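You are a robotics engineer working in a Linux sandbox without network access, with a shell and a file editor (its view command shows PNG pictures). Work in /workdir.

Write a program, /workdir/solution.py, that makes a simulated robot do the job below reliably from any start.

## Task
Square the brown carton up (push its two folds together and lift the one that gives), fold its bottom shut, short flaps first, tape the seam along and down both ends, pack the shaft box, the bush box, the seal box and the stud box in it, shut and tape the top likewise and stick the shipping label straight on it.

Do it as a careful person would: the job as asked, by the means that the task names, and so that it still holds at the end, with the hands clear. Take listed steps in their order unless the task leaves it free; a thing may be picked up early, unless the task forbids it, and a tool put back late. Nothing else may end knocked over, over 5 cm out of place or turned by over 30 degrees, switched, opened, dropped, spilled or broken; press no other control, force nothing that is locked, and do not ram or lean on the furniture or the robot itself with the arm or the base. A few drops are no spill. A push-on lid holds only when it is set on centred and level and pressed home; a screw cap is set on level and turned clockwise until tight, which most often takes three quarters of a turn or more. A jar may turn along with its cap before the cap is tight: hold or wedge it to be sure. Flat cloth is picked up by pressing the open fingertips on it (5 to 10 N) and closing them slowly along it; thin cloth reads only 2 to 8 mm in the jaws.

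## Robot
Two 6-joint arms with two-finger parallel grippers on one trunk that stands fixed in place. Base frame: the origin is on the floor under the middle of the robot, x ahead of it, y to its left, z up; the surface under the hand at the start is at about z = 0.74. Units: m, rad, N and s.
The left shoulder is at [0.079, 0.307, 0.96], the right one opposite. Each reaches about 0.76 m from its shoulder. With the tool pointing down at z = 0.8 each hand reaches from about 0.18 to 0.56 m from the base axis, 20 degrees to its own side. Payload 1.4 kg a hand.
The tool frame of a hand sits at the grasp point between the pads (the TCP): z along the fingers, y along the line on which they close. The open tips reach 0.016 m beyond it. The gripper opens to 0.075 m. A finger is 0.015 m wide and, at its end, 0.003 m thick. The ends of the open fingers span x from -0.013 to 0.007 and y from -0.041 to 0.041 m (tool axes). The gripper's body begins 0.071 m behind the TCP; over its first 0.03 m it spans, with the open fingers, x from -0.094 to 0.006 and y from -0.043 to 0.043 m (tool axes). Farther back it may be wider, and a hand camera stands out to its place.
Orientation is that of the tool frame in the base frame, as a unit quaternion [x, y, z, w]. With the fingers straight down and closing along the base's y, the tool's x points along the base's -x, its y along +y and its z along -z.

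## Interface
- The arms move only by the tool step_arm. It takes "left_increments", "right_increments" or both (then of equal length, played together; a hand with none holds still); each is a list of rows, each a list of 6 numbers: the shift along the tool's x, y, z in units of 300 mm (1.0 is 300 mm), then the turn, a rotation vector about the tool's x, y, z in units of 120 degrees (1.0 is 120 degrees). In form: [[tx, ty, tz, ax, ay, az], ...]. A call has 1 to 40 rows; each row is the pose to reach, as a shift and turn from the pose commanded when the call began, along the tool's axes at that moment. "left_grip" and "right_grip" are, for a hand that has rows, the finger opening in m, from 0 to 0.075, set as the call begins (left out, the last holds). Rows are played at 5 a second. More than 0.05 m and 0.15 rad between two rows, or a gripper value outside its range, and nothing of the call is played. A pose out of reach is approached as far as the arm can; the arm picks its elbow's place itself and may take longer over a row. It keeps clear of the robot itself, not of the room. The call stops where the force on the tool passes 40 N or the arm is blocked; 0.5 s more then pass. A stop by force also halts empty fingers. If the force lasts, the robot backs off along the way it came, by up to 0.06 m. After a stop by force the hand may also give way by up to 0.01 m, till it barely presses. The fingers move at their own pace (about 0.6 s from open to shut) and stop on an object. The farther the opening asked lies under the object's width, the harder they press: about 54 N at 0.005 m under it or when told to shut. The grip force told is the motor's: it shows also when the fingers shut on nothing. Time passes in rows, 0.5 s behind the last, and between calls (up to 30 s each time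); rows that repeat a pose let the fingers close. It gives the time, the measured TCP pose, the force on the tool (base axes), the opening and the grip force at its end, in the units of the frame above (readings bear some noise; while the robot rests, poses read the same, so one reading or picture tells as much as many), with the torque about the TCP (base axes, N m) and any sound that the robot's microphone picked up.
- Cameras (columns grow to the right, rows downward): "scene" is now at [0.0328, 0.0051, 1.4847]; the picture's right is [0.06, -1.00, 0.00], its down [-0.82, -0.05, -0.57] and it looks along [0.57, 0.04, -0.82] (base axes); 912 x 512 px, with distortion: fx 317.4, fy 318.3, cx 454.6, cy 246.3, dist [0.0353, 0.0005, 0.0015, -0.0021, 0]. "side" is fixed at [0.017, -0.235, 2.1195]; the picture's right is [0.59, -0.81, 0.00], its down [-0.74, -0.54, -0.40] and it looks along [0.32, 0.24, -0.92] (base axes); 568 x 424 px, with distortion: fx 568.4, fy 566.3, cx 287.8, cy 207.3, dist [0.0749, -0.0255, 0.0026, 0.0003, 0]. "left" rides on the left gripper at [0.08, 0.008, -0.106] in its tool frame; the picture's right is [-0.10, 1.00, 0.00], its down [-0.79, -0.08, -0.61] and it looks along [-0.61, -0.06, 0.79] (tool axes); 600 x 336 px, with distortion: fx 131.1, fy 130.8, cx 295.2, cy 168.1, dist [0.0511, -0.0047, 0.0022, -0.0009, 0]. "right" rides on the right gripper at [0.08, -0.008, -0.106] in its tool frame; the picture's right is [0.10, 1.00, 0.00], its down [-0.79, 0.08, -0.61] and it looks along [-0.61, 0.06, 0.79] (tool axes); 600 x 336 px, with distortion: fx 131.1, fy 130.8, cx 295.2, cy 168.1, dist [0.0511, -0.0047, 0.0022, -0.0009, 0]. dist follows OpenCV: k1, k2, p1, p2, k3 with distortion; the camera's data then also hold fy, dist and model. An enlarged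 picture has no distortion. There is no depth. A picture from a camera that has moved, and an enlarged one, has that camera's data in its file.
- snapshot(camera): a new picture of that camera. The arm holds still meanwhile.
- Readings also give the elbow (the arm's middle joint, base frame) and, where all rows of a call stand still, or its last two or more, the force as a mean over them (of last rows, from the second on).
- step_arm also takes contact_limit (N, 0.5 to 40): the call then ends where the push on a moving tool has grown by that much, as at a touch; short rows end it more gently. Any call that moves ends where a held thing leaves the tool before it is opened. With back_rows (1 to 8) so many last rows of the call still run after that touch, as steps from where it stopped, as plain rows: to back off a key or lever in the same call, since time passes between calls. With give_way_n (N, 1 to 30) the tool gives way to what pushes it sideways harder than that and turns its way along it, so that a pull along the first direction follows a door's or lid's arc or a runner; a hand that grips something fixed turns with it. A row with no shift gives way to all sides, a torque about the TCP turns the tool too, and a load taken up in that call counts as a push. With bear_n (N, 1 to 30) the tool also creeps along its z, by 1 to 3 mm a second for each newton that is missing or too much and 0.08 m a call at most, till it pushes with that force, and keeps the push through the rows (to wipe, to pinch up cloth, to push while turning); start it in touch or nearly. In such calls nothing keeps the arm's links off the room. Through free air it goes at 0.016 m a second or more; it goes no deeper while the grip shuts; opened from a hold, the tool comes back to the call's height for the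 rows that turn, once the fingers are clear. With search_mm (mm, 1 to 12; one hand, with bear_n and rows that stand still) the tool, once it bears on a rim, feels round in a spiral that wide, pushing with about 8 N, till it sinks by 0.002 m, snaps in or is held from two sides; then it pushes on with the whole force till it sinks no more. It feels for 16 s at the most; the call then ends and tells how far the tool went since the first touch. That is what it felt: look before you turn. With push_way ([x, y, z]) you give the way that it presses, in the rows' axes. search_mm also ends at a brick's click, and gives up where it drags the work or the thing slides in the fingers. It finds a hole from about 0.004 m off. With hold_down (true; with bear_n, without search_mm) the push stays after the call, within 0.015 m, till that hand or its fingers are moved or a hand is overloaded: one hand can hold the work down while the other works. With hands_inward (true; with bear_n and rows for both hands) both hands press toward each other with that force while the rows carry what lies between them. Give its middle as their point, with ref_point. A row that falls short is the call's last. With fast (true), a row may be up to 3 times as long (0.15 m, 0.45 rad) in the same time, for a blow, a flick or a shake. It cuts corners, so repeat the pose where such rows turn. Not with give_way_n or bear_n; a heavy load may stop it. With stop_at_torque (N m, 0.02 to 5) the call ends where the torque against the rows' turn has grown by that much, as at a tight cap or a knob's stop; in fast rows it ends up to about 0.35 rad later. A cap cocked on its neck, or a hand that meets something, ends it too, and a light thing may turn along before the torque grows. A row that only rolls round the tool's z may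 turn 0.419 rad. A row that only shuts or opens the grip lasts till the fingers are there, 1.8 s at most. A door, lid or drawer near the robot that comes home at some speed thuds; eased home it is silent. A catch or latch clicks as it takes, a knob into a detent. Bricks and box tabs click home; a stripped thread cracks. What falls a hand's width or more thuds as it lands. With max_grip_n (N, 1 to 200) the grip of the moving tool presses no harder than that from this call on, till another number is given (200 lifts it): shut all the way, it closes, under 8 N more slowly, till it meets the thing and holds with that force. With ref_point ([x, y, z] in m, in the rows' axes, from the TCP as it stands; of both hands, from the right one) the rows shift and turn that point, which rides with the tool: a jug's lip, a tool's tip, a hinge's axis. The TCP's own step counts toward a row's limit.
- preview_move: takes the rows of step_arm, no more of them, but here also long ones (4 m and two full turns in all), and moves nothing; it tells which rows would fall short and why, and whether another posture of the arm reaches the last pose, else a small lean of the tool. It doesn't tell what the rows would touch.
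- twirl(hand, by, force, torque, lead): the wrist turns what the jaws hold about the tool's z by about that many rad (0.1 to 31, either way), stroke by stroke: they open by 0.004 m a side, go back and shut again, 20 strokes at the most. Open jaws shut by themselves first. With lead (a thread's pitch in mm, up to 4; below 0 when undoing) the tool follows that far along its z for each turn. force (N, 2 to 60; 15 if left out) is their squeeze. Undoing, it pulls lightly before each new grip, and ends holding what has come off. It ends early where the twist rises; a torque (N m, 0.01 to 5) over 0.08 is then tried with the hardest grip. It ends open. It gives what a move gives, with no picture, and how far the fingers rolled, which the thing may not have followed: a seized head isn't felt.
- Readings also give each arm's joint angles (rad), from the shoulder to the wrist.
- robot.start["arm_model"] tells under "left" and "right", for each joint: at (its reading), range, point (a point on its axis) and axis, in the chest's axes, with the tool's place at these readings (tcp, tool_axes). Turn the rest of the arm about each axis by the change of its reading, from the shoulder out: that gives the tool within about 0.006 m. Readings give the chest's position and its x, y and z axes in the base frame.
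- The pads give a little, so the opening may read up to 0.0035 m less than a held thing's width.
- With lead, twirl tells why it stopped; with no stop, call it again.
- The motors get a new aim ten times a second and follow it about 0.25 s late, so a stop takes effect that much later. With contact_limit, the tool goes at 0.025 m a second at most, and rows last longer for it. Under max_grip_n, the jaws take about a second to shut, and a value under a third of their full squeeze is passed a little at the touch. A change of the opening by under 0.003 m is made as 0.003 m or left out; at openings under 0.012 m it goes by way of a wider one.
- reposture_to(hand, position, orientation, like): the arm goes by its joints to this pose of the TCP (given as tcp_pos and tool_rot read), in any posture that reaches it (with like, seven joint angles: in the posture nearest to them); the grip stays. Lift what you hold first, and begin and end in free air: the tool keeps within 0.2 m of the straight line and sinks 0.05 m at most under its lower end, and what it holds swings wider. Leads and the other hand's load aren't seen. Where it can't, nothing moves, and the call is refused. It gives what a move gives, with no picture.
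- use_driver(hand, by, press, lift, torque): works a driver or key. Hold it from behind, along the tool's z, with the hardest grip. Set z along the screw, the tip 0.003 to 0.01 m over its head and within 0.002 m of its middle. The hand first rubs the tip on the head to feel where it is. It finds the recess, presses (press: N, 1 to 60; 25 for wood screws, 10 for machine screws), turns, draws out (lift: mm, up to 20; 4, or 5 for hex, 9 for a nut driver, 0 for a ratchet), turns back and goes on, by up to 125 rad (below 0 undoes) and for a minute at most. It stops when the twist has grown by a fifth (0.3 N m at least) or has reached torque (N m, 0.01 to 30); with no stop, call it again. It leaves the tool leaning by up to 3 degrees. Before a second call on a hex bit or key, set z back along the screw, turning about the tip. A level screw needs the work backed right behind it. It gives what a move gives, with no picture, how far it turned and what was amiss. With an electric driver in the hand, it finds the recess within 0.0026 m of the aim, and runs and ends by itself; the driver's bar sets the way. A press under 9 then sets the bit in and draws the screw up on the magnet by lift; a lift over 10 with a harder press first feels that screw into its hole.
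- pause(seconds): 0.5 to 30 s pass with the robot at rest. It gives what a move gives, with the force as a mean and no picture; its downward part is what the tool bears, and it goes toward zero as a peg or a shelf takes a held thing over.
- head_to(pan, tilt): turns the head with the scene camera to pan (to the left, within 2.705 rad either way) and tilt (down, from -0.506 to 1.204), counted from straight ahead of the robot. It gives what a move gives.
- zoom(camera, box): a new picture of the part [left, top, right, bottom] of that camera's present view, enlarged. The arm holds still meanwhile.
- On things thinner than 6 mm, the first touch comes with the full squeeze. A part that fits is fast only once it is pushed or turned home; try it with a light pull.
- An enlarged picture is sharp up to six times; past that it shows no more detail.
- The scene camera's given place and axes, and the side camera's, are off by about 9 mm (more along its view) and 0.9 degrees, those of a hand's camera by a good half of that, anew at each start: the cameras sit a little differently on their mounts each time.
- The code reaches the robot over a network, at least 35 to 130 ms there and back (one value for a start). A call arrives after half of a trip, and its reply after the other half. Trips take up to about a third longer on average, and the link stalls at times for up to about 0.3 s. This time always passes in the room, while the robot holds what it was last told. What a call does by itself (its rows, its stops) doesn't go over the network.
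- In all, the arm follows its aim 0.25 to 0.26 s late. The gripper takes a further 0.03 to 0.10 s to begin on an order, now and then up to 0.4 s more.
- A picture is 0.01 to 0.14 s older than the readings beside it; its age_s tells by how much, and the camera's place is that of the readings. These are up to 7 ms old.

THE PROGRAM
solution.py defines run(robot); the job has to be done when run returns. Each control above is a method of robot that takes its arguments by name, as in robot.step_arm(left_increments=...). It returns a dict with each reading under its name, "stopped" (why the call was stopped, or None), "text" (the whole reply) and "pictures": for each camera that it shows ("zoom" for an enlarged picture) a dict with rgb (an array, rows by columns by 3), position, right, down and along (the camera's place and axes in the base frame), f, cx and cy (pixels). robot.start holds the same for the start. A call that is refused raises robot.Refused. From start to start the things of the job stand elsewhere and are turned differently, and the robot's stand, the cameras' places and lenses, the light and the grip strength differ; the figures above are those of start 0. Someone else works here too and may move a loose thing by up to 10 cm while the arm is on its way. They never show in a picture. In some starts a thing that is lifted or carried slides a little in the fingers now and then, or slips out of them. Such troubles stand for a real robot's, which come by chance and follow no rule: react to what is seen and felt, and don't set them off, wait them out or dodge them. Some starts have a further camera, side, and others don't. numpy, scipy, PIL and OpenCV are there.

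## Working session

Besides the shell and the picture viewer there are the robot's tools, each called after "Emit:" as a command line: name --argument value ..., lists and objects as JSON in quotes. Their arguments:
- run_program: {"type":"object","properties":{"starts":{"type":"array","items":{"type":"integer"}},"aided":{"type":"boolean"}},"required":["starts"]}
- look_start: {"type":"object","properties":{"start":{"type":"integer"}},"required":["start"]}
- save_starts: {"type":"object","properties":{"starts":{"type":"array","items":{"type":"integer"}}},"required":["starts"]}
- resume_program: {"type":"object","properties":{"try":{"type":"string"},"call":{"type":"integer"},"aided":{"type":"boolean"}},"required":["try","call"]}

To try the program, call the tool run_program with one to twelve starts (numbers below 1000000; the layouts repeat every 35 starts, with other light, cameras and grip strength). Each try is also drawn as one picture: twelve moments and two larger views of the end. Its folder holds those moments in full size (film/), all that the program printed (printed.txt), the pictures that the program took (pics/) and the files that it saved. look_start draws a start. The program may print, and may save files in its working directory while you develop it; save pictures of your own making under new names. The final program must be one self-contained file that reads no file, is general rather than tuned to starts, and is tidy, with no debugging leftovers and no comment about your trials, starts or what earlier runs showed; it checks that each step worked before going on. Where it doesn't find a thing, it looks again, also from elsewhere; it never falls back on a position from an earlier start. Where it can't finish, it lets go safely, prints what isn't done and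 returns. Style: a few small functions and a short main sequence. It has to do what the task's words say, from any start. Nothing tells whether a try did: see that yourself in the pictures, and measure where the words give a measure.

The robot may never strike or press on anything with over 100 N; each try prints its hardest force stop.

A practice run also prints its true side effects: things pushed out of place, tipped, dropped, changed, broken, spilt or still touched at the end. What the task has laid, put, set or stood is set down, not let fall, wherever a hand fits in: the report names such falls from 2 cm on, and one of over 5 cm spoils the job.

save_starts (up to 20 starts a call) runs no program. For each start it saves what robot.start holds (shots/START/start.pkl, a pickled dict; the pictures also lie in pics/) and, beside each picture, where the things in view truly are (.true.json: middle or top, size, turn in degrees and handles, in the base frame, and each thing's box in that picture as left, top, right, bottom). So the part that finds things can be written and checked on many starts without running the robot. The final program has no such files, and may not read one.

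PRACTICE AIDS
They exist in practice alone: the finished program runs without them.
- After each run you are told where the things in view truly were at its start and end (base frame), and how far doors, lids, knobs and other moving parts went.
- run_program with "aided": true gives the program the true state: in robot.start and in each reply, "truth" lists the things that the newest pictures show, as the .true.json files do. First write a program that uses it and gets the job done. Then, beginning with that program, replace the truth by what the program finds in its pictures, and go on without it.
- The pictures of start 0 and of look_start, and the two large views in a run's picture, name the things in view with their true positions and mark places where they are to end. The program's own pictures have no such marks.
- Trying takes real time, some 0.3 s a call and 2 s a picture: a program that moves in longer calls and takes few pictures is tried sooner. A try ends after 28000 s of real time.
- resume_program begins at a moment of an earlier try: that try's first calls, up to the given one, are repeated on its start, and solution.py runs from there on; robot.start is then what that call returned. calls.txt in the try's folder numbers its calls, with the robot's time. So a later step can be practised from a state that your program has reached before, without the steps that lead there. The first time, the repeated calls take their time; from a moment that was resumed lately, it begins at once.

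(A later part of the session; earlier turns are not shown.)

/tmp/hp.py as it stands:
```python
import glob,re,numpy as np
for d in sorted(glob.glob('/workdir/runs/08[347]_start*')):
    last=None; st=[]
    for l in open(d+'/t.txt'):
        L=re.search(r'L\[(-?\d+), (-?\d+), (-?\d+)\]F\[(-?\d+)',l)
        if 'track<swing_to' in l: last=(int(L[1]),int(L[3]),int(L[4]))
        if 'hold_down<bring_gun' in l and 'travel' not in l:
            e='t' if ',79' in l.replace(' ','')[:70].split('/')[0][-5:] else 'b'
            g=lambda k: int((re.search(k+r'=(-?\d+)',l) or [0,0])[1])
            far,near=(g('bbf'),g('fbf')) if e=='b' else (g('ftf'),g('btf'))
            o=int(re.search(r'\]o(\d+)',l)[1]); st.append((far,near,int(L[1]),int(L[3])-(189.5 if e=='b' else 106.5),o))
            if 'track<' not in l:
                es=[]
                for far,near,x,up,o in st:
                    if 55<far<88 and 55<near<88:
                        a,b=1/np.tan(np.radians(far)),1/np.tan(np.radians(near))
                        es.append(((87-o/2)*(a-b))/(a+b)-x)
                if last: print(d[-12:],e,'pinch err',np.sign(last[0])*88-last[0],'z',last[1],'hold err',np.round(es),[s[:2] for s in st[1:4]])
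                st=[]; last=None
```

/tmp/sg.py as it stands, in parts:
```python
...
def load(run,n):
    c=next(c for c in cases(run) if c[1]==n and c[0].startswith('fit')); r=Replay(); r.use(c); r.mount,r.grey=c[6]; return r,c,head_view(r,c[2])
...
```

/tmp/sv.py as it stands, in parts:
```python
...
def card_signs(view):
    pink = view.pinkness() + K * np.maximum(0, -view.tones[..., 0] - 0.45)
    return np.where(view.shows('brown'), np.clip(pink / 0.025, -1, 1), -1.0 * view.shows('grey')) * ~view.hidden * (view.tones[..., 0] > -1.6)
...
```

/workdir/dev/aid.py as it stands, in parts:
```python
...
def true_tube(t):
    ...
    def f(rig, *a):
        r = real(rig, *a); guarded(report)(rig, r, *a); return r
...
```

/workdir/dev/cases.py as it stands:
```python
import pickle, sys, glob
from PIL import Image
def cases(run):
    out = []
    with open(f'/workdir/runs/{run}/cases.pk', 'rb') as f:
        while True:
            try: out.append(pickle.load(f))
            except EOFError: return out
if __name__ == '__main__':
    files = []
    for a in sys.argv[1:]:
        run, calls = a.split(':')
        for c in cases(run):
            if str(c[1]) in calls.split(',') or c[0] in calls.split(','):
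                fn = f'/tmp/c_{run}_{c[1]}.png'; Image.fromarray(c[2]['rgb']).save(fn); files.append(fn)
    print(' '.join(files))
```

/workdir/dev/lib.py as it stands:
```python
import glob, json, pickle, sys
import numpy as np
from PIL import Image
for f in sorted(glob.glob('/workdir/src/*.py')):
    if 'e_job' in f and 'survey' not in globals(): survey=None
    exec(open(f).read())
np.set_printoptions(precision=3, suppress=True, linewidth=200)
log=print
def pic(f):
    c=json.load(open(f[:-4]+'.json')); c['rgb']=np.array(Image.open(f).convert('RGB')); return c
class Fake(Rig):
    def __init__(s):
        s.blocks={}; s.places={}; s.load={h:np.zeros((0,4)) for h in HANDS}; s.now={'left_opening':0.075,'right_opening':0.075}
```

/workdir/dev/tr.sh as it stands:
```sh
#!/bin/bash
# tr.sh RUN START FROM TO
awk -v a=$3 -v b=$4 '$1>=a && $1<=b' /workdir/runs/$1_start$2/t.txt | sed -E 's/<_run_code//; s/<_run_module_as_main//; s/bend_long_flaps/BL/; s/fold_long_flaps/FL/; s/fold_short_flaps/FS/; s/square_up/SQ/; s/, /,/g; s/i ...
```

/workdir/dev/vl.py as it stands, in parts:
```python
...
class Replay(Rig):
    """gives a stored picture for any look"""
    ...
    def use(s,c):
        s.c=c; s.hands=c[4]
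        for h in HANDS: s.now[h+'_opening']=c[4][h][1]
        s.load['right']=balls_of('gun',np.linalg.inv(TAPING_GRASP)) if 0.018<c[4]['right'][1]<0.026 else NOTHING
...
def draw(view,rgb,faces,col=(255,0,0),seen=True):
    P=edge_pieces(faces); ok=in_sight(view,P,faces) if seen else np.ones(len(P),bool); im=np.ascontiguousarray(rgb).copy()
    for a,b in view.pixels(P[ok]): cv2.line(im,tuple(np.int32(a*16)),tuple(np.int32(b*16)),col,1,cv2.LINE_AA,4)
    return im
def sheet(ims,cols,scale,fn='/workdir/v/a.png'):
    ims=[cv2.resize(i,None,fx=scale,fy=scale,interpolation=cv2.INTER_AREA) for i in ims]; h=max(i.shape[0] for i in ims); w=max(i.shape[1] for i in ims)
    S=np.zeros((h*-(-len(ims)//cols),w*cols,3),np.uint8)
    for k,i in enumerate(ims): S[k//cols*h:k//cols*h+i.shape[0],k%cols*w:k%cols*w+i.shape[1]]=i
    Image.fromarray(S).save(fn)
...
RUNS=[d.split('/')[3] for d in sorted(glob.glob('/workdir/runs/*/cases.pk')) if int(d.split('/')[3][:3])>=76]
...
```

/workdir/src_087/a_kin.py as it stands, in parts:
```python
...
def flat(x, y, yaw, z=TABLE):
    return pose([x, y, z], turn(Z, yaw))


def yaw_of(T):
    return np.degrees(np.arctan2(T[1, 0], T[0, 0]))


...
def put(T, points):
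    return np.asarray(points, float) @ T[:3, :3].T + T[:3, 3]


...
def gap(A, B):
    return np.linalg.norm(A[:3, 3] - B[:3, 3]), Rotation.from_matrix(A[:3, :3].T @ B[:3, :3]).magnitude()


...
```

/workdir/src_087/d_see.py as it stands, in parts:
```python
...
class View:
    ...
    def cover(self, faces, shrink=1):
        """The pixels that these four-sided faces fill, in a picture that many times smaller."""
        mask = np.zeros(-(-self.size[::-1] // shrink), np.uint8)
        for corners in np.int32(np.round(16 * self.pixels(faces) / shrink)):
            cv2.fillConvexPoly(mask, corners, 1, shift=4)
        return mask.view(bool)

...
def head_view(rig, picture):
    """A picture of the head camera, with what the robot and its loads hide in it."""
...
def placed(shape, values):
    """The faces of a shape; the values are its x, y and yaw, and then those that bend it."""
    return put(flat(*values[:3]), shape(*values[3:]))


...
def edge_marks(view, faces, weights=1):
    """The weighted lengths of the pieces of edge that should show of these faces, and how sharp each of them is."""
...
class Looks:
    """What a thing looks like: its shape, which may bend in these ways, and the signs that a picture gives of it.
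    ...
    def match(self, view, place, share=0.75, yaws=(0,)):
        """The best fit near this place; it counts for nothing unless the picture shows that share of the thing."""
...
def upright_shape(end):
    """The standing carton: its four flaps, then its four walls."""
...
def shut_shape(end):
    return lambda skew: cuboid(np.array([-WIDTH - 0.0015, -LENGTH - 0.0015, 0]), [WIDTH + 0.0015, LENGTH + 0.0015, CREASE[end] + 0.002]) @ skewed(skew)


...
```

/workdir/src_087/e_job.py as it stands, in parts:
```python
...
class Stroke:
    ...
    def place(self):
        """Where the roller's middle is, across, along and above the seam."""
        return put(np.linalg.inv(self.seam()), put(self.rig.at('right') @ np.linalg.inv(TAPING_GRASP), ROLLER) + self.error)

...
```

```bash
cd /workdir && cat dev/vl.py | head -70; cat dev/aid.py | head -150; cat /tmp/sg.py | head -20
```

```text
import sys; sys.path.insert(0,'/workdir/dev')
exec(open('/workdir/dev/lib.py').read())
exec('def true_tube' + open('/workdir/dev/aid.py').read().split('def true_tube')[1].split('def need')[0])
from cases import cases
import os, time
class Replay(Rig):
    """gives a stored picture for any look"""
    def __init__(s):
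        s.blocks={}; s.places={}; s.holds={}; s.load={h:NOTHING for h in HANDS}; s.mount=np.eye(4); s.grey=np.zeros(3); s.now={}; s.head=(0,1.05); s.missed={}
    def use(s,c):
        s.c=c; s.hands=c[4]
        for h in HANDS: s.now[h+'_opening']=c[4][h][1]
        s.load['right']=balls_of('gun',np.linalg.inv(TAPING_GRASP)) if 0.018<c[4]['right'][1]<0.026 else NOTHING
    def at(s,h): return s.hands[h][0]
    def call(s,name,**k): return {'pictures':{'scene':s.c[2],'zoom':s.c[2]}}
    def retire(s,*a): raise Trouble('retire')
def draw(view,rgb,faces,col=(255,0,0),seen=True):
    P=edge_pieces(faces); ok=in_sight(view,P,faces) if seen else np.ones(len(P),bool); im=np.ascontiguousarray(rgb).copy()
    for a,b in view.pixels(P[ok]): cv2.line(im,tuple(np.int32(a*16)),tuple(np.int32(b*16)),col,1,cv2.LINE_AA,4)
    return im
def sheet(ims,cols,scale,fn='/workdir/v/a.png'):
    ims=[cv2.resize(i,None,fx=scale,fy=scale,interpolation=cv2.INTER_AREA) for i in ims]; h=max(i.shape[0] for i in ims); w=max(i.shape[1] for i in ims)
    S=np.zeros((h*-(-len(ims)//cols),w*cols,3),np.uint8)
    for k,i in enumerate(ims): S[k//cols*h:k//cols*h+i.shape[0],k%cols*w:k%cols*w+i.shape[1]]=i
    Image.fromarray(S).save(fn)
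def text(im,s): return cv2.putText(np.ascontiguousarray(im),s,(5,28),0,0.9,(255,255,0),2)
RUNS=[d.split('/')[3] for d in sorted(glob.glob('/workdir/runs/*/cases.pk')) if int(d.split('/')[3][:3])>=76]
def keep_match(*a): global LAST; LAST=a; return ''
log=lambda *a: None
def true_pose(x): return flat(*x['centre'][:2], x['yaw'])
def grey_of(pic):
    v=View(pic); L=np.log(cv2.GaussianBlur(np.float32(pic['rgb']),(0,0),1.1)+2); T=np.dstack([0*L[...,0],-np.diff(L)])
    return np.median(T[v.cover(face([0.05,-0.15,0.89],0.08*X,0.3*Y)[None])],0)
def truth_of(c):
    """(looks name, true pose) of a case"""
    n,t=c[0],c[3]
    if n in BOXES: return n,true_pose(t[n])
    if n=='gun': return n,true_pose(t['red tape gun'])
    if n=='feeder': x=t['shipping label']; return 'label',flat(*x['centre'][:2],x['yaw']+90,0.815)
    if n in ('flat','lying','shear','tipped') or n.split()[0] in CREASE:
        f=true_tube(t); C=flat(*f['c'][:2],np.degrees(np.arctan2(-f['l'][0],f['l'][1])))
        if n.split()[0] in CREASE: return n if 'shut' in n else n.split()[0],C
        return 'tipped' if n=='tipped' else 'tube',C@pose([0,0.087*np.cos(np.radians(f['s'])),0])
    return None,None
def keep_plate(*a): global PL; PL=a
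def ground_error(pic,A,B):
    """how far points seen through mount A land from where mount B has them"""
    a,b=View(pic,A),View(pic,B); P=np.array([[.45,0,.74],[.45,0,.93],[.6,.45,.77],[.3,.4,.77],[.45,-.3,.77],[.35,-.5,.81]])
    d=((P-b.eye[:3,3])@b.eye[:3,:3])@a.eye[:3,:3].T; Q=a.eye[:3,3]+d*((P[:,2]-a.eye[2,3])/d[:,2])[:,None]; return (Q-P)[:,:2]*1000
def calibrated(run):
    cs=cases(run); s=int(run[9:]); rig=Replay(); c=[c for c in cs if c[0]=='head 0 1.05'][0]; rig.wide=c[2]; balance(rig)
    rig.use(c)
    rig.views=[head_view(rig,[c for c in cs if c[0]=='head 0 1.2'][0][2]),head_view(rig,c[2])]; calibrate(rig,rig.views); return rig,cs
class Robot0:
    def __init__(s,st): s.start=st


# ---- aided perception
def truth(rig, snap=True, at=None, radius=0.2):
    seen = rig.__dict__.setdefault('seen', {})
    t = {x['name'].replace('brown carton ', ''): x for x in rig.now.get('truth', [])}
    if any('wall' in k for k in t):
        for k in [k for k in seen if 'wall' in k]: del seen[k]
    seen.update(t)
    return seen
_plain = Rig.call
def _keeping(self, name, **k):
    truth(self); r = _plain(self, name, **k); truth(self); return r
Rig.call = _keeping
def true_tube(t):
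    est = []
    for k in ('left wall', 'right wall', 'back wall'):
        if k not in t: continue
        x = t[k]; c = np.array(x['centre']); a = unit(x['axis']); d = c - x['pivot']; d = unit(d - (d @ a) * a)
        if k == 'back wall': s = 180 - x['now']; l = d; w = turn(a, s - 180) @ l; c = c - 0.087 * w
        else: s = x['now']; w = d if k == 'right wall' else -d; l = turn(a, 180 - s) @ w; c = c + 0.122 * l * (1 if k == 'right wall' else -1)
        est.append(np.r_[c, a, l, w, s])
    if not est: return None
    e = np.mean(est, 0); return dict(c=e[:3], a=unit(e[3:6]), l=unit(e[6:9]), w=unit(e[9:12]), s=e[12])
def true_pose(x): return flat(*x['centre'][:2], x['yaw'], x['foot_top_z'][0])
def flaps(t): return ' '.join(f"{''.join(w[0] for w in k.split())}={x['now']:.0f}" for k, x in sorted(t.items()) if 'now' in x and abs(x['now']) > 2)
def true_flaps(rig, C, end):
    out = {}
    for k, x in rig.seen.items():
        if k.endswith(end + ' flap'):
            p = put(np.linalg.inv(C), x['pivot'])
            if p[2] > 0.05 and np.linalg.norm(p[:2]) < 0.14: out[('left' if p[1] > 0 else 'right') if k[0] in 'lr' else ('far' if p[0] > 0 else 'near')] = x['now']
    return out
def true_carton(rig, lying=False):
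    f = true_tube(rig.seen); C = flat(*f['c'][:2], np.degrees(np.arctan2(-f['l'][0], f['l'][1])))
    return (C @ pose([0, 0.087 * np.cos(np.radians(f['s'])), 0]) if lying else C), f
def true_shear(rig):
    f = true_tube(truth(rig)); return round(f['s'], 1) if f else -1
def off(A, B, period=180): return np.round(np.r_[1000 * (A - B)[:3, 3], wrap(yaw_of(A) - yaw_of(B), period)], 1)
def bad(e, mm, deg): return np.linalg.norm(e[:3]) > mm or abs(e[3]) > deg
def show(T): return f'({T[0, 3]:.3f} {T[1, 3]:.3f} {yaw_of(T):.0f})'
_find, _tube, _carton, _held, _label, _laid, _moved, _packed, _taped, _roller, _turned = find, find_tube, find_carton, find_held_carton, find_label, find_laid_label, has_moved, is_packed, is_taped, find_roller, stands_up
def guarded(f):
    def g(*a):
        try: f(*a)
        except Exception as e: log('  aid error', repr(e))
    return g
def watch(real, report):
    def f(rig, *a):
        r = real(rig, *a); guarded(report)(rig, r, *a); return r
    return f
def r_find(rig, T, name):
    x = rig.seen.get('red tape gun' if name == 'gun' else name); e = off(T, true_pose(x), 360 if name == 'gun' else 180); log(name, show(true_pose(x)), x['tilt'], 'off', e)
    if bad(e, 18, 12): log('  VISION BAD', name, rig.n)
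def r_tube(rig, r):
    C, f = true_carton(rig, True); e = off(r[0], C); log('tube', show(C), round(f['s'], 1), 'off', e, round(r[1] - f['s'], 1))
    if bad(e, 18, 6) or abs(r[1] - f['s']) > 10 or abs(f['a'][2]) > 0.3: log('  VISION BAD tube', rig.n)
def r_carton(rig, T, shape=None):
    shape = rig.shape; C, f = true_carton(rig); e = off(T, C); end = shape.split()[0]; a = true_flaps(rig, C, end)
    log('carton', shape, show(C), round(f['c'][2], 3), round(f['s']), 'off', e, {k: round(v) for k, v in a.items()}, [round(v) for v in rig.flaps.values()], 'skew', round(rig.skew, 1))
    if abs(f['s'] - 90) > 16 or (abs(f['a'][2]) > 0.95) != (shape != 'tipped'): log('  WRONG STATE', rig.n)
    if bad(e, 16, 6): log('  VISION BAD', shape, rig.n)
    elif end in CREASE and 'shut' not in shape:
        for k, v in a.items():
            if abs(v - rig.flaps[k]) > 16 and not (k in HANDS and max(a.get('far', 0), a.get('near', 0)) > 30 and min(v, rig.flaps[k]) > 76): log('  VISION BAD flap', k, rig.n)
def r_held(rig, T, shape):
    C = true_carton(rig)[0]; e = off(T, C); log('held', show(C), 'off', e)
    if bad(e, 16, 6): log('  VISION BAD held', rig.n)
def true_label(rig, z): x = rig.seen['shipping label']; return flat(*x['centre'][:2], x['yaw'] + 90, z), x
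def r_label(rig, T):
    F = true_label(rig, 0.815)[0]; e = off(T, F, 360); log('label', show(F), 'off', e)
    if bad(e, 15, 10): log('  VISION BAD label', rig.n)
def r_laid(rig, T, P):
    F, x = true_label(rig, P[2, 3]); e = None if T is None else off(T, F); log('laid', show(F), x['tilt'], x['foot_top_z'], 'off', e, 'true from aim', off(F, P))
    if T is None or bad(e, 15, 8): log('  VISION BAD laid', rig.n)
def r_moved(rig, r, hand, name):
    x = rig.seen.get('red tape gun' if name == 'gun' else name); d = x and round(1000 * gap(true_pose(x), rig.places[name])[0]); log('has_moved', name, r, d)
    if x and not r and d > 22: log('  VISION BAD moved', rig.n)
def r_packed(rig, r, C, name):
    keep_case(rig, 'packed ' + name, rig.left_picture, C); case(rig, 'packed', put(C, 0.05 * Z), 0.2); K = true_carton(rig)[0]
    log('  in', *(f"{n[:4]} {np.round(1000 * put(np.linalg.inv(K), rig.seen[n]['centre']))} {round(wrap(rig.seen[n]['yaw'] - yaw_of(K), 180))} {rig.seen[n]['tilt']}" for n in list(BOXES)[:list(BOXES).index(name) + 1]))
    p = put(np.linalg.inv(K), rig.seen[name]['centre']); true = abs(p[0]) < WIDTH and abs(p[1]) < LENGTH; log('is_packed', name, r, true, 'carton moved', off(K, C))
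    if r != true: log('  VISION BAD packed', rig.n)
def r_taped(rig, r, end): keep_case(rig, 'taped', rig.picture, rig.places['carton']); log('is_taped', r, true_flaps(rig, rig.places['carton'], end))
def r_turned(rig, r): f = true_carton(rig)[1]; log('stands_up', r, f['a'], round(f['s']))
find, find_tube, find_carton, find_held_carton, find_label, find_laid_label, has_moved, is_packed, is_taped, stands_up = (watch(*p) for p in (
    (_find, r_find), (_tube, r_tube), (_carton, r_carton), (_held, r_held), (_label, r_label), (_laid, r_laid), (_moved, r_moved), (_packed, r_packed), (_taped, r_taped), (_turned, r_turned)))
how_it_lies = watch(how_it_lies, r_turned)
def true_gun(rig):
    G = rig.at('right') @ np.linalg.inv(TAPING_GRASP)
    x = truth(rig).get('red tape gun')
    if not x: return None
    c = put(G, [0, 0, 0.029]); h = put(G, [-0.0935, -0.0168, 0.029])
    R = Rotation.align_vectors([np.subtract(x['handles'][0], x['centre']), G[:3, 2]], [h - c, G[:3, 2]], weights=[100, 0.001])[0].as_matrix()
    return np.array(x['centre']) + R @ (put(G, ROLLER) - c), put(G, ROLLER)
def find_roller(rig, guess, least):
    r = _roller(rig, guess, least); keep_case(rig, 'roller', rig.picture, guess); g = true_gun(rig)
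    if g and r: log('   roller off', np.round(1000 * r[0] @ (r[1] - g[0])))
    return r
def turn_report(rig, stage):
    f = true_tube(truth(rig)); C, p, a = stage
    return f and (put(np.linalg.inv(C), f['c']), round(f['s']), 'axis', C[:3, :3].T @ f['a'], [put(np.linalg.inv(C), tip_of(rig.at(h))) - p for h in HANDS])
def roller_report(rig, C, end):
    g = true_gun(rig); t = truth(rig, False); f = true_tube(t)
    if g is None: return ''
    mm = lambda p: ((put(np.linalg.inv(C), p) - (CREASE[end] + 0.0035) * Z) * 1000).round().astype(int).tolist()
    return f"true {mm(g[0])} read {mm(g[1])} box {mm(f['c'])[:2] if f else ''}"
def case(rig, name, point, radius):
    look(rig, np.asarray(point, float), radius)
    keep_case(rig, name, rig.picture)

import inspect
SNAP = {'bend', 'bend_short_flaps', 'hold_label', 'roll', 'hold_down', 'lower_box', 'take_label', 'press_label', 'turn_over', 'leave'}
_traced = Rig.call
def _trace(self, name, **k):
    r = _traced(self, name, **k)
    if name not in ('step_arm', 'pause'): return r
    who = [f.function for f in inspect.stack(0)[1:12] if f.function not in ('call', 'play', 'move', '<lambda>', '<genexpr>', 'run', '<module>')]
    t = {x['name'].replace('brown carton ', ''): x for x in r.get('truth', [])}; f = true_tube(t) or true_tube(self.seen)
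    C = flat(*f['c'][:2], np.degrees(np.arctan2(-f['l'][0], f['l'][1]))) if f else pose()
    mm = lambda p: np.round(np.asarray(p) * 1000).astype(int).tolist()
    hands = ' '.join(f"{h[0].upper()}{mm(put(np.linalg.inv(C), tip_of(self.at(h))))}F{np.round(C[:3, :3].T @ self.force(h)).astype(int).tolist()}o{1000 * self.opening(h):.0f}" for h in HANDS if h + '_increments' in k or name == 'pause')
    things = ' '.join(f"{n[:4]}{mm(t[n]['centre'])}/{t[n]['yaw']:.0f}/{t[n]['tilt']}" for n in (*BOXES, 'shipping label', 'red tape gun') if n in t and np.linalg.norm(np.subtract(t[n]['centre'], self.__dict__.setdefault('was', {}).get(n, 0))) > 0.0015 and not self.was.update({n: t[n]['centre']}))
    print(self.n, f"{r['time']:.0f}", '<'.join(who[:3]), f"C{mm(f['c']) if f else ''}/{yaw_of(C):.0f}/{np.degrees(np.arccos(min(1, abs(f['a'][2])))) if f else 0:.0f}", flaps({a: b for a, b in t.items() if a[:2] != 'le' or 'flap' in a if a[:7] != 'right w'}), hands, things, r.get('heard') or '', (r['stopped'] or '')[:70], file=open('t.txt', 'a'))
    if SNAP & set(who[:3]) and 'travel' not in who and self.n - getattr(self, 'snapped', 0) > 3:
        hand = 'right' if 'roll' in who or {'take_label', 'hold_label'} & set(who) else 'left'
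        point = tip_of(self.at(hand)) if {'slide_box', 'take_label', 'hold_label', 'press_label'} & set(who) else put(C, [0, 0, f['c'][2] - TABLE + 0.05])
        keep = self.now.get('truth'); case(self, 'snap', point, 0.2); self.snapped = self.n
    return r
Rig.call = _trace
exec(open('/workdir/dev/vl.py').read())
def load(run,n):
    c=next(c for c in cases(run) if c[1]==n and c[0].startswith('fit')); r=Replay(); r.use(c); r.mount,r.grey=c[6]; return r,c,head_view(r,c[2])
ims=[]
for run,n in (('087_start152',190),('087_start167',217),('087_start170',356),('087_start164',310)):
    r,c,v=load(run,n); s=card_signs(v); im=np.uint8(np.dstack([np.clip(s,0,1)*255,(s==0)*100,np.clip(-s,0,1)*255]))
    name=c[0][4:]; ims+=[draw(v,c[2]['rgb'],placed(LOOKS[name].shape,c[5][0])),im]
    print(run,r.grey,c[5],v.tones[340,380],v.tones[200,380],v.tones[440,380],c[2]['rgb'][340,380])
sheet(ims,2,0.8)
```

```bash
cd /workdir && cat > /tmp/hf.py <<'E'
exec(open('/workdir/dev/vl.py').read())
import re
ims=[]
def tf(t,C,end):
    out={}
    for k,x in t.items():
        if k.endswith(end+' flap'):
            p=put(np.linalg.inv(C),x['pivot'])
            if p[2]>0.05 and np.linalg.norm(p[:2])<0.14: out[('left' if p[1]>0 else 'right') if k[0] in 'lr' else ('far' if p[0]>0 else 'near')]=round(x['now'])
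    return out
data=[]
for run in sorted(r for r in RUNS if r[:3] in('083','084','087')):
    cs=[c for c in cases(run) if c[0].startswith('fit')]
    for a,c in zip(cs,cs[1:]):
        if a[0].endswith('ajar') and c[0].endswith('shut') and c[4]['left'][1]>0.03 and c[1]-a[1]<25:
            end=c[0].split()[1]; f=true_tube(c[3]); C=flat(*f['c'][:2],np.degrees(np.arctan2(-f['l'][0],f['l'][1])))
            data.append((run,c,end,C,tf(c[3],C,end),flat(*a[5][0][:3])))
pickle.dump(data,open('/tmp/hf.pk','wb'))
for d in data: print(d[0],d[1][1],d[2],d[4].get('far'),d[4].get('near'),np.round(d[1][5][1],2),end=' | ')
E
python3 /tmp/hf.py; ls /tmp/sv*.pk
```

```text
ls: cannot access '/tmp/sv*.pk': No such file or directory
```

```bash
cd /workdir && cat dev/cases.py | head -20; python3 - <<'E'
import sys; sys.path.insert(0,'/workdir/dev')
from cases import cases
cs=[c for c in cases('087_start162') if c[0].startswith('fit')]
for c in cs[-14:]: print(c[0],c[1],c[4]['left'][1],c[5][1])
E
```

```text
import pickle, sys, glob
from PIL import Image
def cases(run):
    out = []
    with open(f'/workdir/runs/{run}/cases.pk', 'rb') as f:
        while True:
            try: out.append(pickle.load(f))
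            except EOFError: return out
if __name__ == '__main__':
    files = []
    for a in sys.argv[1:]:
        run, calls = a.split(':')
        for c in cases(run):
            if str(c[1]) in calls.split(',') or c[0] in calls.split(','):
                fn = f'/tmp/c_{run}_{c[1]}.png'; Image.fromarray(c[2]['rgb']).save(fn); files.append(fn)
    print(' '.join(files))
fit bottom shut 345 0.0 0.4941619458906092
fit bottom shut 346 0.0 0.5140326061363432
fit bottom shut 347 0.0 0.5129181904213439
fit bottom shut 350 0.0 0.4778910030835026
fit bottom shut 351 0.0 0.4776483791750285
fit bottom shut 352 0.0 0.3634910186913585
fit gun 356 0.0 0.6375553
fit gun 358 0.0 0.63906413
fit gun 359 0.0 0.13672116
fit gun 361 0.0 0.97726244
fit bottom folded 367 0.0 0.6783690764857138
fit gun 377 0.0 0.91728127
fit gun 379 0.0 0.98762226
fit bottom folded 385 0.0 0.6472157521598542
```

```bash
cd /workdir && sed -i "s/a\[0\].endswith('ajar')/a[0].endswith('folded')/" /tmp/hf.py && python3 /tmp/hf.py
```

```text
083_start63 289 bottom 89 90 0.78 | 083_start67 308 bottom 90 90 0.82 | 083_start67 701 top 87 87 0.91 | 083_start71 322 bottom 90 90 0.85 | 083_start71 666 top 90 90 0.96 | 083_start72 308 bottom 88 91 0.78 | 083_start72 1336 top 11 12 0.65 | 083_start72 1415 top -3 -44 0.0 | 083_start72 1463 top -3 -44 0.0 | 083_start73 255 bottom 90 89 0.73 | 083_start73 664 top 88 86 0.93 | 083_start78 279 bottom 89 90 0.8 | 083_start78 701 top 89 90 0.93 | 083_start86 277 bottom 89 90 0.82 | 083_start86 621 top 89 90 0.92 | 083_start90 329 bottom 90 90 0.81 | 083_start90 780 top 89 90 0.93 | 084_start105 319 bottom 90 90 0.77 | 084_start105 804 top None 2 0.25 | 084_start105 905 top None 3 0.35 | 084_start111 303 bottom 90 90 0.88 | 084_start111 683 top 90 90 0.97 | 084_start112 333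 bottom 90 90 0.74 | 084_start112 711 top 90 88 0.91 | 084_start117 303 bottom 90 89 0.96 | 084_start117 831 top 90 89 0.96 | 084_start120 372 bottom 90 89 0.81 | 084_start120 789 top 90 88 0.87 | 084_start123 314 bottom 89 90 0.84 | 084_start123 659 top 88 90 0.92 | 084_start126 250 bottom 88 90 0.89 | 084_start126 685 top 88 90 0.93 | 084_start131 252 bottom 90 90 0.83 | 084_start131 673 top 90 89 0.96 | 084_start87 352 bottom 90 90 0.82 | 084_start87 752 top 90 90 0.97 | 084_start93 314 bottom 90 90 0.79 | 084_start93 831 top None 1 0.48 | 084_start93 878 top None 4 0.42 | 084_start93 927 top None 5 0.58 | 087_start145 296 bottom 90 90 0.84 | 087_start145 717 top 88 88 0.96 | 087_start149 279 bottom 90 90 0.84 | 087_start149 655 top 90 90 0.92 | 087_start151 268 bottom 90 90 0.87 | 087_start151 694 top 89 88 0.95 | 087_start153 261 bottom 90 88 0.73 | 087_start153 804 top 88 86 0.94 | 087_start159 257 bottom 90 90 0.83 | 087_start159 613 top 90 90 0.94 | 087_start162 255 bottom 76 52 0.73 | 087_start164 423 bottom 90 88 0.86 | 087_start164 503 bottom 90 90 0.82 | 087_start164 590 bottom 90 90 0.79 | 087_start167 287 bottom 54 65 0.56 | 087_start167 358 bottom 88 89 0.81 | 087_start167 454 bottom 90 90 0.81 | 087_start169 263 bottom 90 90 0.78 | 087_start169 683 top 90 90 0.96 | 087_start170 265 bottom 53 90 0.89 | 087_start170 379 bottom 90 90 0.98 | 087_start170 409 bottom 90 90 0.98 | 
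```

```bash
cd /workdir && cat > /tmp/hf2.py <<'E'
exec(open('/workdir/dev/vl.py').read())
data=pickle.load(open('/tmp/hf.pk','rb')); part=int(sys.argv[1])
data=[d for d in data if (d[4].get('far') or 0)>40]
neg=[d for d in data if min(d[4]['far'],d[4]['near'])<80]; pos=[d for d in data if d not in neg] if 0 else [d for d in data if min(d[4]['far'],d[4]['near'])>=80]
ims=[]
for run,c,end,C,tf,G in (neg+pos[::2] if part==0 else pos[1::2]):
    r=Replay(); r.use(c); r.mount,r.grey=c[6]; v=head_view(r,c[2]); t=time.time()
    L=Looks(upright_shape(end),card_signs,0.25,[(0,90,90,a,b) for a in (90,53) for b in (90,53)],[0]*5,refine_upright,0.62)
    s=L.match(v,G,0.3)
    print(run,c[1],end,tf['far'],tf['near'],'->',np.round(s.bends[3:]),round(s.quality,2),round(c[5][1],2),round(1000*gap(s.place,C)[0]),round(1000*gap(flat(*c[5][0][:3]),C)[0]),round(time.time()-t,1),flush=True)
    if part==0 and len(ims)<6: ims.append(draw(v,c[2]['rgb'],placed(L.shape,np.r_[s.place[:2,3],yaw_of(s.place),s.bends])))
if ims: sheet(ims,3,0.6)
E
pkill -f sv.py; python3 /tmp/hf2.py 0 > /tmp/a0 & python3 /tmp/hf2.py 1 > /tmp/a1; wait; cat /tmp/a0 /tmp/a1
```

```text
087_start162 255 bottom 76 52 -> [45. 53.] 0.77 0.73 2 2 1.4
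087_start167 287 bottom 54 65 -> [57. 71.] 0.67 0.56 3 3 1.4
087_start170 265 bottom 53 90 -> [57. 91.] 0.89 0.89 6 7 1.3
083_start63 289 bottom 89 90 -> [89. 86.] 0.87 0.78 3 3 1.4
083_start67 701 top 87 87 -> [87. 85.] 0.9 0.91 2 1 1.3
083_start71 666 top 90 90 -> [91. 87.] 0.96 0.96 2 3 1.3
083_start73 255 bottom 90 89 -> [90. 89.] 0.81 0.73 2 5 1.4
083_start78 279 bottom 89 90 -> [92. 89.] 0.91 0.8 1 4 1.3
083_start86 277 bottom 89 90 -> [14. 90.] 0.84 0.82 3 3 1.2
083_start90 329 bottom 90 90 -> [48. 88.] 0.84 0.81 2 4 1.3
084_start105 319 bottom 90 90 -> [90. 93.] 0.84 0.77 4 5 1.3
084_start111 683 top 90 90 -> [90. 90.] 0.95 0.97 3 1 1.2
084_start112 711 top 90 88 -> [90. 85.] 0.92 0.91 3 3 1.2
084_start117 831 top 90 89 -> [91. 89.] 0.97 0.96 2 1 1.5
084_start120 789 top 90 88 -> [33. 88.] 0.88 0.87 1 2 1.4
084_start123 659 top 88 90 -> [89. 89.] 0.91 0.92 1 1 1.4
084_start126 685 top 88 90 -> [91. 87.] 0.94 0.93 2 3 1.2
084_start131 673 top 90 89 -> [91. 90.] 0.95 0.96 2 3 1.4
084_start87 752 top 90 90 -> [90. 88.] 0.97 0.97 3 3 1.2
087_start145 296 bottom 90 90 -> [89. 92.] 0.92 0.84 3 4 1.1
087_start149 279 bottom 90 90 -> [34. 92.] 0.91 0.84 4 5 1.2
087_start151 268 bottom 90 90 -> [37. 85.] 0.91 0.87 4 6 1.2
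087_start153 261 bottom 90 88 -> [88. 92.] 0.79 0.73 4 4 1.2
087_start159 257 bottom 90 90 -> [91. 86.] 0.88 0.83 0 3 1.2
087_start164 423 bottom 90 88 -> [91. 91.] 0.88 0.86 4 3 1.3
087_start164 590 bottom 90 90 -> [20. 91.] 0.84 0.79 4 6 1.4
087_start167 454 bottom 90 90 -> [91. 87.] 0.82 0.81 5 3 1.4
087_start169 683 top 90 90 -> [91. 90.] 0.96 0.96 2 2 1.3
087_start170 409 bottom 90 90 -> [ 3. 15.] 0.93 0.98 13 8 1.0
083_start67 308 bottom 90 90 -> [90. 90.] 0.86 0.82 5 4 1.4
083_start71 322 bottom 90 90 -> [91. 88.] 0.9 0.85 3 5 1.2
083_start72 308 bottom 88 91 -> [42. 85.] 0.82 0.78 4 5 1.2
083_start73 664 top 88 86 -> [91. 87.] 0.93 0.93 2 3 1.3
083_start78 701 top 89 90 -> [90. 88.] 0.93 0.93 5 5 1.4
083_start86 621 top 89 90 -> [88. 89.] 0.91 0.92 2 1 1.4
083_start90 780 top 89 90 -> [90. 87.] 0.94 0.93 2 3 1.4
084_start111 303 bottom 90 90 -> [91. 90.] 0.97 0.88 4 5 1.3
084_start112 333 bottom 90 90 -> [90. 90.] 0.82 0.74 2 5 1.3
084_start117 303 bottom 90 89 -> [90. 89.] 0.96 0.96 2 2 1.3
084_start120 372 bottom 90 89 -> [76. 45.] 0.37 0.81 64 5 1.2
084_start123 314 bottom 89 90 -> [90. 89.] 0.94 0.84 4 6 1.3
084_start126 250 bottom 88 90 -> [91. 91.] 0.94 0.89 1 4 1.3
084_start131 252 bottom 90 90 -> [90. 90.] 0.89 0.83 3 6 1.4
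084_start87 352 bottom 90 90 -> [90. 88.] 0.88 0.82 2 4 1.4
084_start93 314 bottom 90 90 -> [91. 93.] 0.87 0.79 5 5 1.2
087_start145 717 top 88 88 -> [90. 89.] 0.97 0.96 0 3 1.2
087_start149 655 top 90 90 -> [88. 85.] 0.92 0.92 3 3 1.2
087_start151 694 top 89 88 -> [90. 88.] 0.95 0.95 2 3 1.3
087_start153 804 top 88 86 -> [91. 87.] 0.94 0.94 2 3 1.3
087_start159 613 top 90 90 -> [89. 88.] 0.92 0.94 4 3 1.3
087_start164 503 bottom 90 90 -> [86. 89.] 0.88 0.82 6 7 1.2
087_start167 358 bottom 88 89 -> [89. 86.] 0.81 0.81 1 1 1.4
087_start169 263 bottom 90 90 -> [37. 90.] 0.78 0.78 5 5 1.3
087_start170 379 bottom 90 90 -> [ 6. 16.] 0.96 0.98 8 7 1.2
```

```bash
cd /workdir && cat > /tmp/hf3.py <<'E'
exec(open('/workdir/dev/vl.py').read())
data=pickle.load(open('/tmp/hf.pk','rb'))
want=[('087_start162',255),('087_start167',287),('087_start170',265),('083_start86',277),('087_start149',279),('084_start120',789)]
ims=[d[1][2]['rgb'][40:440,220:700] for w in want for d in data if (d[0],d[1][1])==w]
sheet(ims,3,1.0)
E
python3 /tmp/hf3.py; for a in "162 248 256" "167 280 288" "170 258 266" "149 272 280"; do set -- $a; dev/tr.sh 087 $1 $2 $3 170; echo; done
```

```text
249 426 track<hold_down<bring_gun C[425,-106,876]/57/0 bbf=53 bw=92 fbf=52 lbf=99 rbf=100 L[6,89,227]F[0,0,0]o63
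250 428 track<hold_down<bring_gun C[425,-107,876]/58/0 bbf=61 bw=92 fbf=52 lbf=99 rbf=100 L[7,88,221]F[0,-1,-1]o53
251 428 track<hold_down<bring_gun C[424,-109,876]/58/0 bbf=71 bw=92 fbf=52 lbf=99 rbf=100 L[9,87,214]F[-1,-2,-4]o48
252 430 track<hold_down<bring_gun C[425,-106,876]/58/0 bbf=71 bw=92 fbf=52 lbf=99 rbf=100 L[9,86,213]F[-1,-5,-9]o44
254 432 hold_down<bring_gun<persist C[433,-95,876]/58/1 bbf=76 bw=92 fbf=52 lbf=99 rbf=100 L[5,88,204]F[-2,-5,-18]o44
256 438 travel<bring_gun<persist C[433,-95,876]/58/1 bbf=76 btf=10 bw=92 fbf=52 lbf=99 rbf=100 R[26,-178,396]F[0,0,5]o22 red [600,-199,1068]/-144/85

281 477 track<hold_down<bring_gun C[446,-70,876]/58/0 bbf=58 bw=92 fbf=53 lbf=96 rbf=99 L[-4,87,230]F[0,0,-1]o62
282 478 track<hold_down<bring_gun C[446,-68,876]/58/0 bbf=54 bw=92 fbf=53 lbf=96 rbf=99 L[-4,89,217]F[0,-1,-2]o53
283 479 track<hold_down<bring_gun C[446,-67,876]/58/0 bbf=54 bw=92 fbf=57 lbf=96 rbf=99 L[-8,82,210]F[1,-1,-2]o48
284 479 track<hold_down<bring_gun C[447,-58,876]/55/0 bbf=54 bw=92 fbf=59 lbf=96 rbf=99 L[-19,79,202]F[1,-1,-4]o43
286 482 hold_down<bring_gun<persist C[443,-64,878]/55/1 bbf=54 bw=92 fbf=65 lbf=96 rbf=99 L[-17,79,197]F[1,-3,-14]o43
288 488 travel<bring_gun<persist C[443,-64,878]/55/1 bbf=54 bw=91 fbf=65 ftf=4 lbf=96 rbf=99 R[34,-183,398]F[-1,1,4]o22 red [614,-169,1068]/175/86

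259 452 track<hold_down<bring_gun C[480,-38,876]/66/0 bbf=56 bw=92 fbf=53 lbf=94 rbf=99 L[-1,87,230]F[0,0,-1]o62
260 452 track<hold_down<bring_gun C[482,-36,876]/65/0 bbf=65 bw=92 fbf=53 lbf=94 rbf=99 L[-5,87,219]F[0,0,-1]o53
261 453 track<hold_down<bring_gun C[482,-36,876]/65/0 bbf=54 bw=92 fbf=58 lbf=94 rbf=99 L[-5,88,208]F[0,-1,-2]o48
262 454 track<hold_down<bring_gun C[481,-32,876]/64/0 bbf=54 bw=92 fbf=63 lbf=94 rbf=99 L[-11,84,201]F[1,-1,-4]o42
264 456 hold_down<bring_gun<persist C[481,-32,876]/64/0 bbf=53 bw=92 fbf=90 lbf=94 rbf=99 L[-6,86,180]F[0,0,-9]o42
266 464 travel<bring_gun<persist C[481,-32,876]/64/0 bbf=53 bw=92 fbf=90 lbf=94 rbf=99 R[28,-184,387]F[0,0,5]o22 red [663,-116,1061]/-165/85

273 472 track<hold_down<bring_gun C[421,-93,876]/54/0 bbf=56 bw=92 fbf=53 lbf=98 rbf=100 L[-1,85,233]F[0,0,-1]o62
274 473 track<hold_down<bring_gun C[421,-93,876]/53/0 bbf=64 bw=92 fbf=62 lbf=98 rbf=100 L[-2,82,223]F[0,-1,-3]o52
275 474 track<hold_down<bring_gun C[421,-93,876]/53/0 bbf=72 bw=92 fbf=70 lbf=98 rbf=100 L[-2,82,214]F[0,-1,-5]o48
276 475 track<hold_down<bring_gun C[421,-93,876]/53/0 bbf=79 bw=92 fbf=78 lbf=98 rbf=99 L[-2,81,204]F[0,-1,-7]o41
278 477 hold_down<bring_gun<persist C[421,-93,876]/53/0 bbf=90 bw=92 fbf=90 lbf=98 rbf=99 L[0,82,190]F[0,-1,-12]o41
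280 484 travel<bring_gun<persist C[421,-93,876]/53/0 bbf=90 bw=92 fbf=90 lbf=98 rbf=99 R[25,-181,398]F[-1,1,4]o22 red [580,-209,1067]/160/88
```

View /workdir/v/a.png

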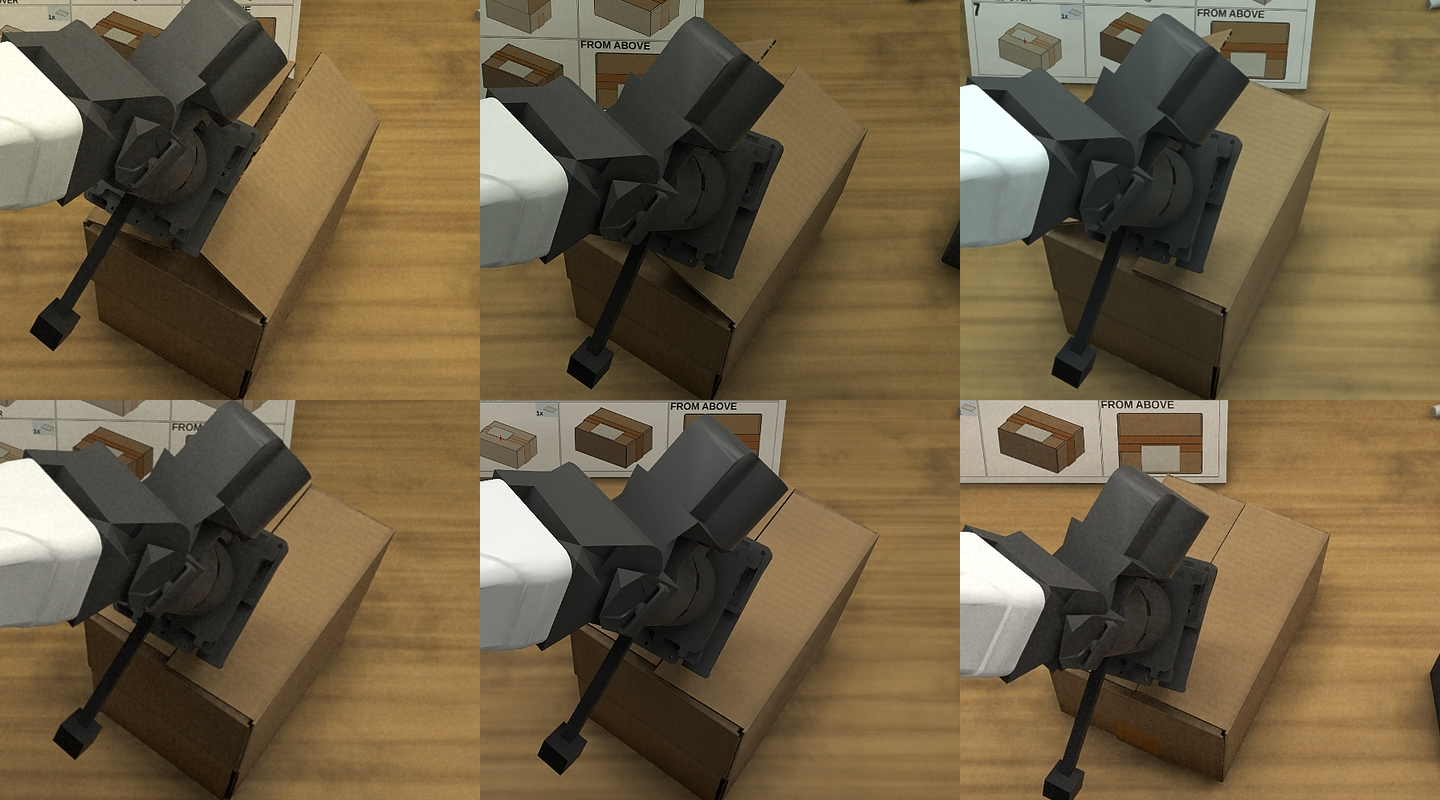

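```bash
cd /workdir && python3 /tmp/hp.py | cut -c1-150; cat > /tmp/hf4.py <<'E'
exec(open('/workdir/dev/vl.py').read())
data=pickle.load(open('/tmp/hf.pk','rb'))
data=[d for d in data if (d[4].get('far') or 0)>40]
out=[]
for run,c,end,C,tf,G in data:
    r=Replay(); r.use(c); r.mount,r.grey=c[6]; v=head_view(r,c[2]); s=card_signs(v); val=c[5][0]
    shut=v.cover(placed(shut_shape(end),val)); shut=ndimage.binary_dilation(shut,iterations=4); row=[]
    for k in (2,3):
        best_=(-9,0,0)
        for a in (45,49,53,57,61,65):
            ang=[90,90,90,90]; ang[k]=a
            F=placed(upright_shape(end),np.r_[val,ang]); w=np.kron(np.eye(8)[k],np.repeat([0,1,1,1],6))
            L,sh=edge_marks(v,F,w); m=v.cover(F[k:k+1])&~shut&~v.hidden
            best_=max(best_,(round(float(L@(sh/(sh+0.2)-0.3))),round(float(L.sum())),int(s[m].sum()),int(m.sum())))
        row.append(best_)
    out.append((tf['far'],tf['near'],run[4:],end[0],row))
for o in sorted(out,key=lambda o:-o[4][0][2])[:16]: print(o)
print()
for o in sorted(out,key=lambda o:-o[4][1][0])[:8]: print(o)
print([o for o in out if min(o[:2])<80])
E
python3 /tmp/hf4.py
```

```text
/083_start63 b pinch err 10 z 249 hold err [ 6.  8. 11. 19.] [(56, 56), (65, 66), (73, 75)]
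/083_start67 b pinch err -1 z 249 hold err [-9. -8. -8.] [(54, 53), (61, 58), (69, 65)]
/083_start67 t pinch err 0 z 163 hold err [-5. -5. -7. -1.] [(54, 52), (61, 58), (70, 67)]
/083_start71 b pinch err 10 z 256 hold err [ 6.  8.  8. 12.] [(57, 58), (66, 66), (75, 75)]
/083_start71 t pinch err 3 z 165 hold err [ 7.  7. 11.] [(54, 59), (64, 68), (74, 77)]
/083_start72 b pinch err 17 z 252 hold err [10. 11. 26.] [(55, 59), (66, 69), (74, 76)]
/083_start72 t pinch err 15 z 164 hold err [] [(12, 12), (11, 12), (10, 12)]
/083_start73 b pinch err 0 z 250 hold err [ -9. -13. -14.] [(58, 52), (65, 56), (72, 62)]
/083_start73 t pinch err -5 z 165 hold err [ -6.  -7. -11.] [(56, 51), (62, 56), (71, 62)]
/083_start78 b pinch err 13 z 256 hold err [ 7.  9. 11. 11.] [(57, 60), (65, 68), (75, 77)]
/083_start78 t pinch err 3 z 169 hold err [ 5.  6.  8. 19.] [(56, 57), (64, 66), (75, 77)]
/083_start86 b pinch err 10 z 251 hold err [ 8.  9. 12. 18.] [(57, 59), (66, 66), (75, 76)]
/083_start86 t pinch err 9 z 162 hold err [ 9. 12.] [(54, 61), (64, 71), (74, 79)]
/083_start90 b pinch err 13 z 258 hold err [11. 11. 14.] [(60, 64), (68, 71), (75, 78)]
/083_start90 t pinch err 3 z 169 hold err [ 8. 13.] [(54, 61), (67, 72), (78, 82)]
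084_start105 b pinch err 6 z 250 hold err [ 1.  0. -1. -0.] [(58, 56), (65, 62), (74, 71)]
084_start111 b pinch err 3 z 252 hold err [-3. -2. -5.] [(56, 53), (63, 59), (70, 68)]
084_start111 t pinch err -2 z 161 hold err [-2. -3. -3.] [(56, 53), (63, 61), (72, 70)]
084_start112 b pinch err 0 z 251 hold err [ -7. -10. -10.] [(56, 52), (65, 56), (73, 63)]
084_start112 t pinch err -4 z 161 hold err [-5. -7. -8.] [(56, 51), (63, 56), (72, 64)]
084_start117 b pinch err 12 z 248 hold err [10.  8.  9.] [(60, 64), (71, 72), (80, 81)]
084_start117 t pinch err 12 z 163 hold err [8. 5. 6.] [(58, 62), (70, 73), (82, 83)]
084_start120 b pinch err -4 z 248 hold err [ -9.  -9. -11.] [(57, 54), (63, 58), (71, 65)]
084_start120 t pinch err -5 z 158 hold err [-7. -7. -8.] [(57, 52), (64, 57), (71, 65)]
084_start123 b pinch err 5 z 253 hold err [-2. -0.  4.] [(54, 54), (61, 62), (69, 70)]
084_start123 t pinch err 1 z 162 hold err [0. 1. 1.] [(55, 54), (61, 62), (68, 70)]
084_start126 b pinch err 11 z 253 hold err [ 7.  8.  8. 12.] [(56, 58), (63, 65), (72, 73)]
084_start126 t pinch err 3 z 164 hold err [ 4.  6. 10. 13.] [(56, 58), (63, 67), (72, 76)]
084_start131 b pinch err 1 z 251 hold err [-6. -6. -7.] [(56, 53), (65, 58), (71, 65)]
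084_start131 t pinch err -5 z 165 hold err [-5. -5. -8.] [(56, 52), (63, 59), (71, 68)]
/084_start87 b pinch err 10 z 254 hold err [10. 10. 10. 25.] [(56, 60), (68, 70), (77, 78)]
/084_start87 t pinch err 3 z 170 hold err [4. 6. 5.] [(57, 60), (67, 70), (77, 79)]
/084_start93 b pinch err -8 z 250 hold err [-1. -1. -3.] [(55, 54), (62, 60), (69, 68)]
087_start145 b pinch err 0 z 249 hold err [-8. -9. -9.] [(56, 52), (62, 56), (70, 63)]
087_start145 t pinch err -1 z 164 hold err [-6. -6. -8.] [(54, 52), (60, 56), (69, 65)]
087_start149 b pinch err 3 z 250 hold err [-1. -2. -1.] [(56, 53), (64, 62), (72, 70)]
087_start149 t pinch err -4 z 162 hold err [-2. -2. -3.] [(56, 54), (64, 60), (72, 69)]
087_start151 b pinch err 4 z 252 hold err [-3. -3. -7.] [(55, 52), (66, 61), (71, 66)]
087_start151 t pinch err -2 z 163 hold err [-2. -2. -2.] [(56, 53), (63, 60), (71, 68)]
087_start153 b pinch err 0 z 250 hold err [ -8. -11. -13.] [(56, 52), (64, 56), (72, 63)]
087_start153 t pinch err -8 z 164 hold err [-7. -9. -9.] [(56, 52), (62, 57), (72, 65)]
087_start159 b pinch err 7 z 256 hold err [5. 4. 4. 5.] [(57, 57), (65, 65), (75, 75)]
087_start159 t pinch err -1 z 172 hold err [3. 2. 6. 0.] [(56, 57), (65, 66), (75, 77)]
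087_start162 b pinch err 9 z 260 hold err [] [(53, 52), (61, 52), (71, 52)]
087_start164 b pinch err -7 z 249 hold err [-16. -18.] [(56, 48), (63, 52), (69, 57)]
087_start167 b pinch err -4 z 250 hold err [] [(58, 53), (54, 53), (54, 57)]
087_start169 b pinch err 14 z 264 hold err [6. 8. 6.] [(59, 61), (69, 71), (77, 78)]
087_start169 t pinch err 3 z 175 hold err [4. 4. 5.] [(58, 59), (67, 69), (77, 79)]
087_start170 b pinch err -3 z 249 hold err [] [(56, 53), (65, 53), (54, 58)]
(54, 65, 'start167', 'b', [(3, 20, 412, 541), (5, 105, -27, 756)])
(53, 90, 'start170', 'b', [(2, 10, 343, 403), (2, 103, -48, 796)])
(90, 90, 'start159', 'b', [(12, 49, 187, 605), (9, 179, -303, 792)])
(89, 90, 'start86', 't', [(15, 61, 177, 525), (23, 170, -484, 599)])
(90, 90, 'start90', 'b', [(4, 10, 115, 371), (-9, 173, -762, 921)])
(76, 52, 'start162', 'b', [(0, 0, 93, 109), (38, 200, 168, 1248)])
(88, 91, 'start72', 'b', [(0, 0, 66, 145), (-9, 171, -1306, 1381)])
(90, 90, 'start71', 'b', [(0, 0, 33, 45), (6, 145, -631, 833)])
(90, 90, 'start67', 'b', [(-9, 0, 0), (5, 179, -762, 769)])
(90, 90, 'start71', 't', [(-9, 0, 0), (5, 207, -1326, 1326)])
(89, 90, 'start78', 't', [(-9, 0, 0), (2, 208, -931, 1094)])
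(90, 89, 'start117', 't', [(-9, 0, 0), (13, 202, -600, 601)])
(88, 90, 'start126', 't', [(-9, 0, 0), (8, 170, -624, 669)])
(90, 89, 'start131', 't', [(-9, 0, 0), (3, 195, -1137, 1171)])
(90, 90, 'start87', 't', [(-9, 0, 0), (2, 210, -1162, 1180)])
(90, 90, 'start93', 'b', [(0, 0, 0, 12), (-9, 0, 0)])

(76, 52, 'start162', 'b', [(0, 0, 93, 109), (38, 200, 168, 1248)])
(89, 90, 'start86', 't', [(15, 61, 177, 525), (23, 170, -484, 599)])
(87, 87, 'start67', 't', [(-1, 112, -330, 451), (19, 171, -550, 564)])
(89, 88, 'start151', 't', [(-1, 61, -468, 498), (19, 169, -500, 612)])
(89, 90, 'start90', 't', [(6, 93, -202, 450), (17, 209, -756, 984)])
(88, 90, 'start123', 't', [(10, 111, -314, 416), (17, 172, -526, 539)])
(90, 90, 'start111', 't', [(-9, 78, -488, 509), (16, 171, -516, 575)])
(90, 90, 'start149', 't', [(-1, 56, -329, 423), (16, 167, -555, 607)])
[(76, 52, 'start162', 'b', [(0, 0, 93, 109), (38, 200, 168, 1248)]), (54, 65, 'start167', 'b', [(3, 20, 412, 541), (5, 105, -27, 756)]), (53, 90, 'start170', 'b', [(2, 10, 343, 403), (2, 103, -48, 796)])]
```

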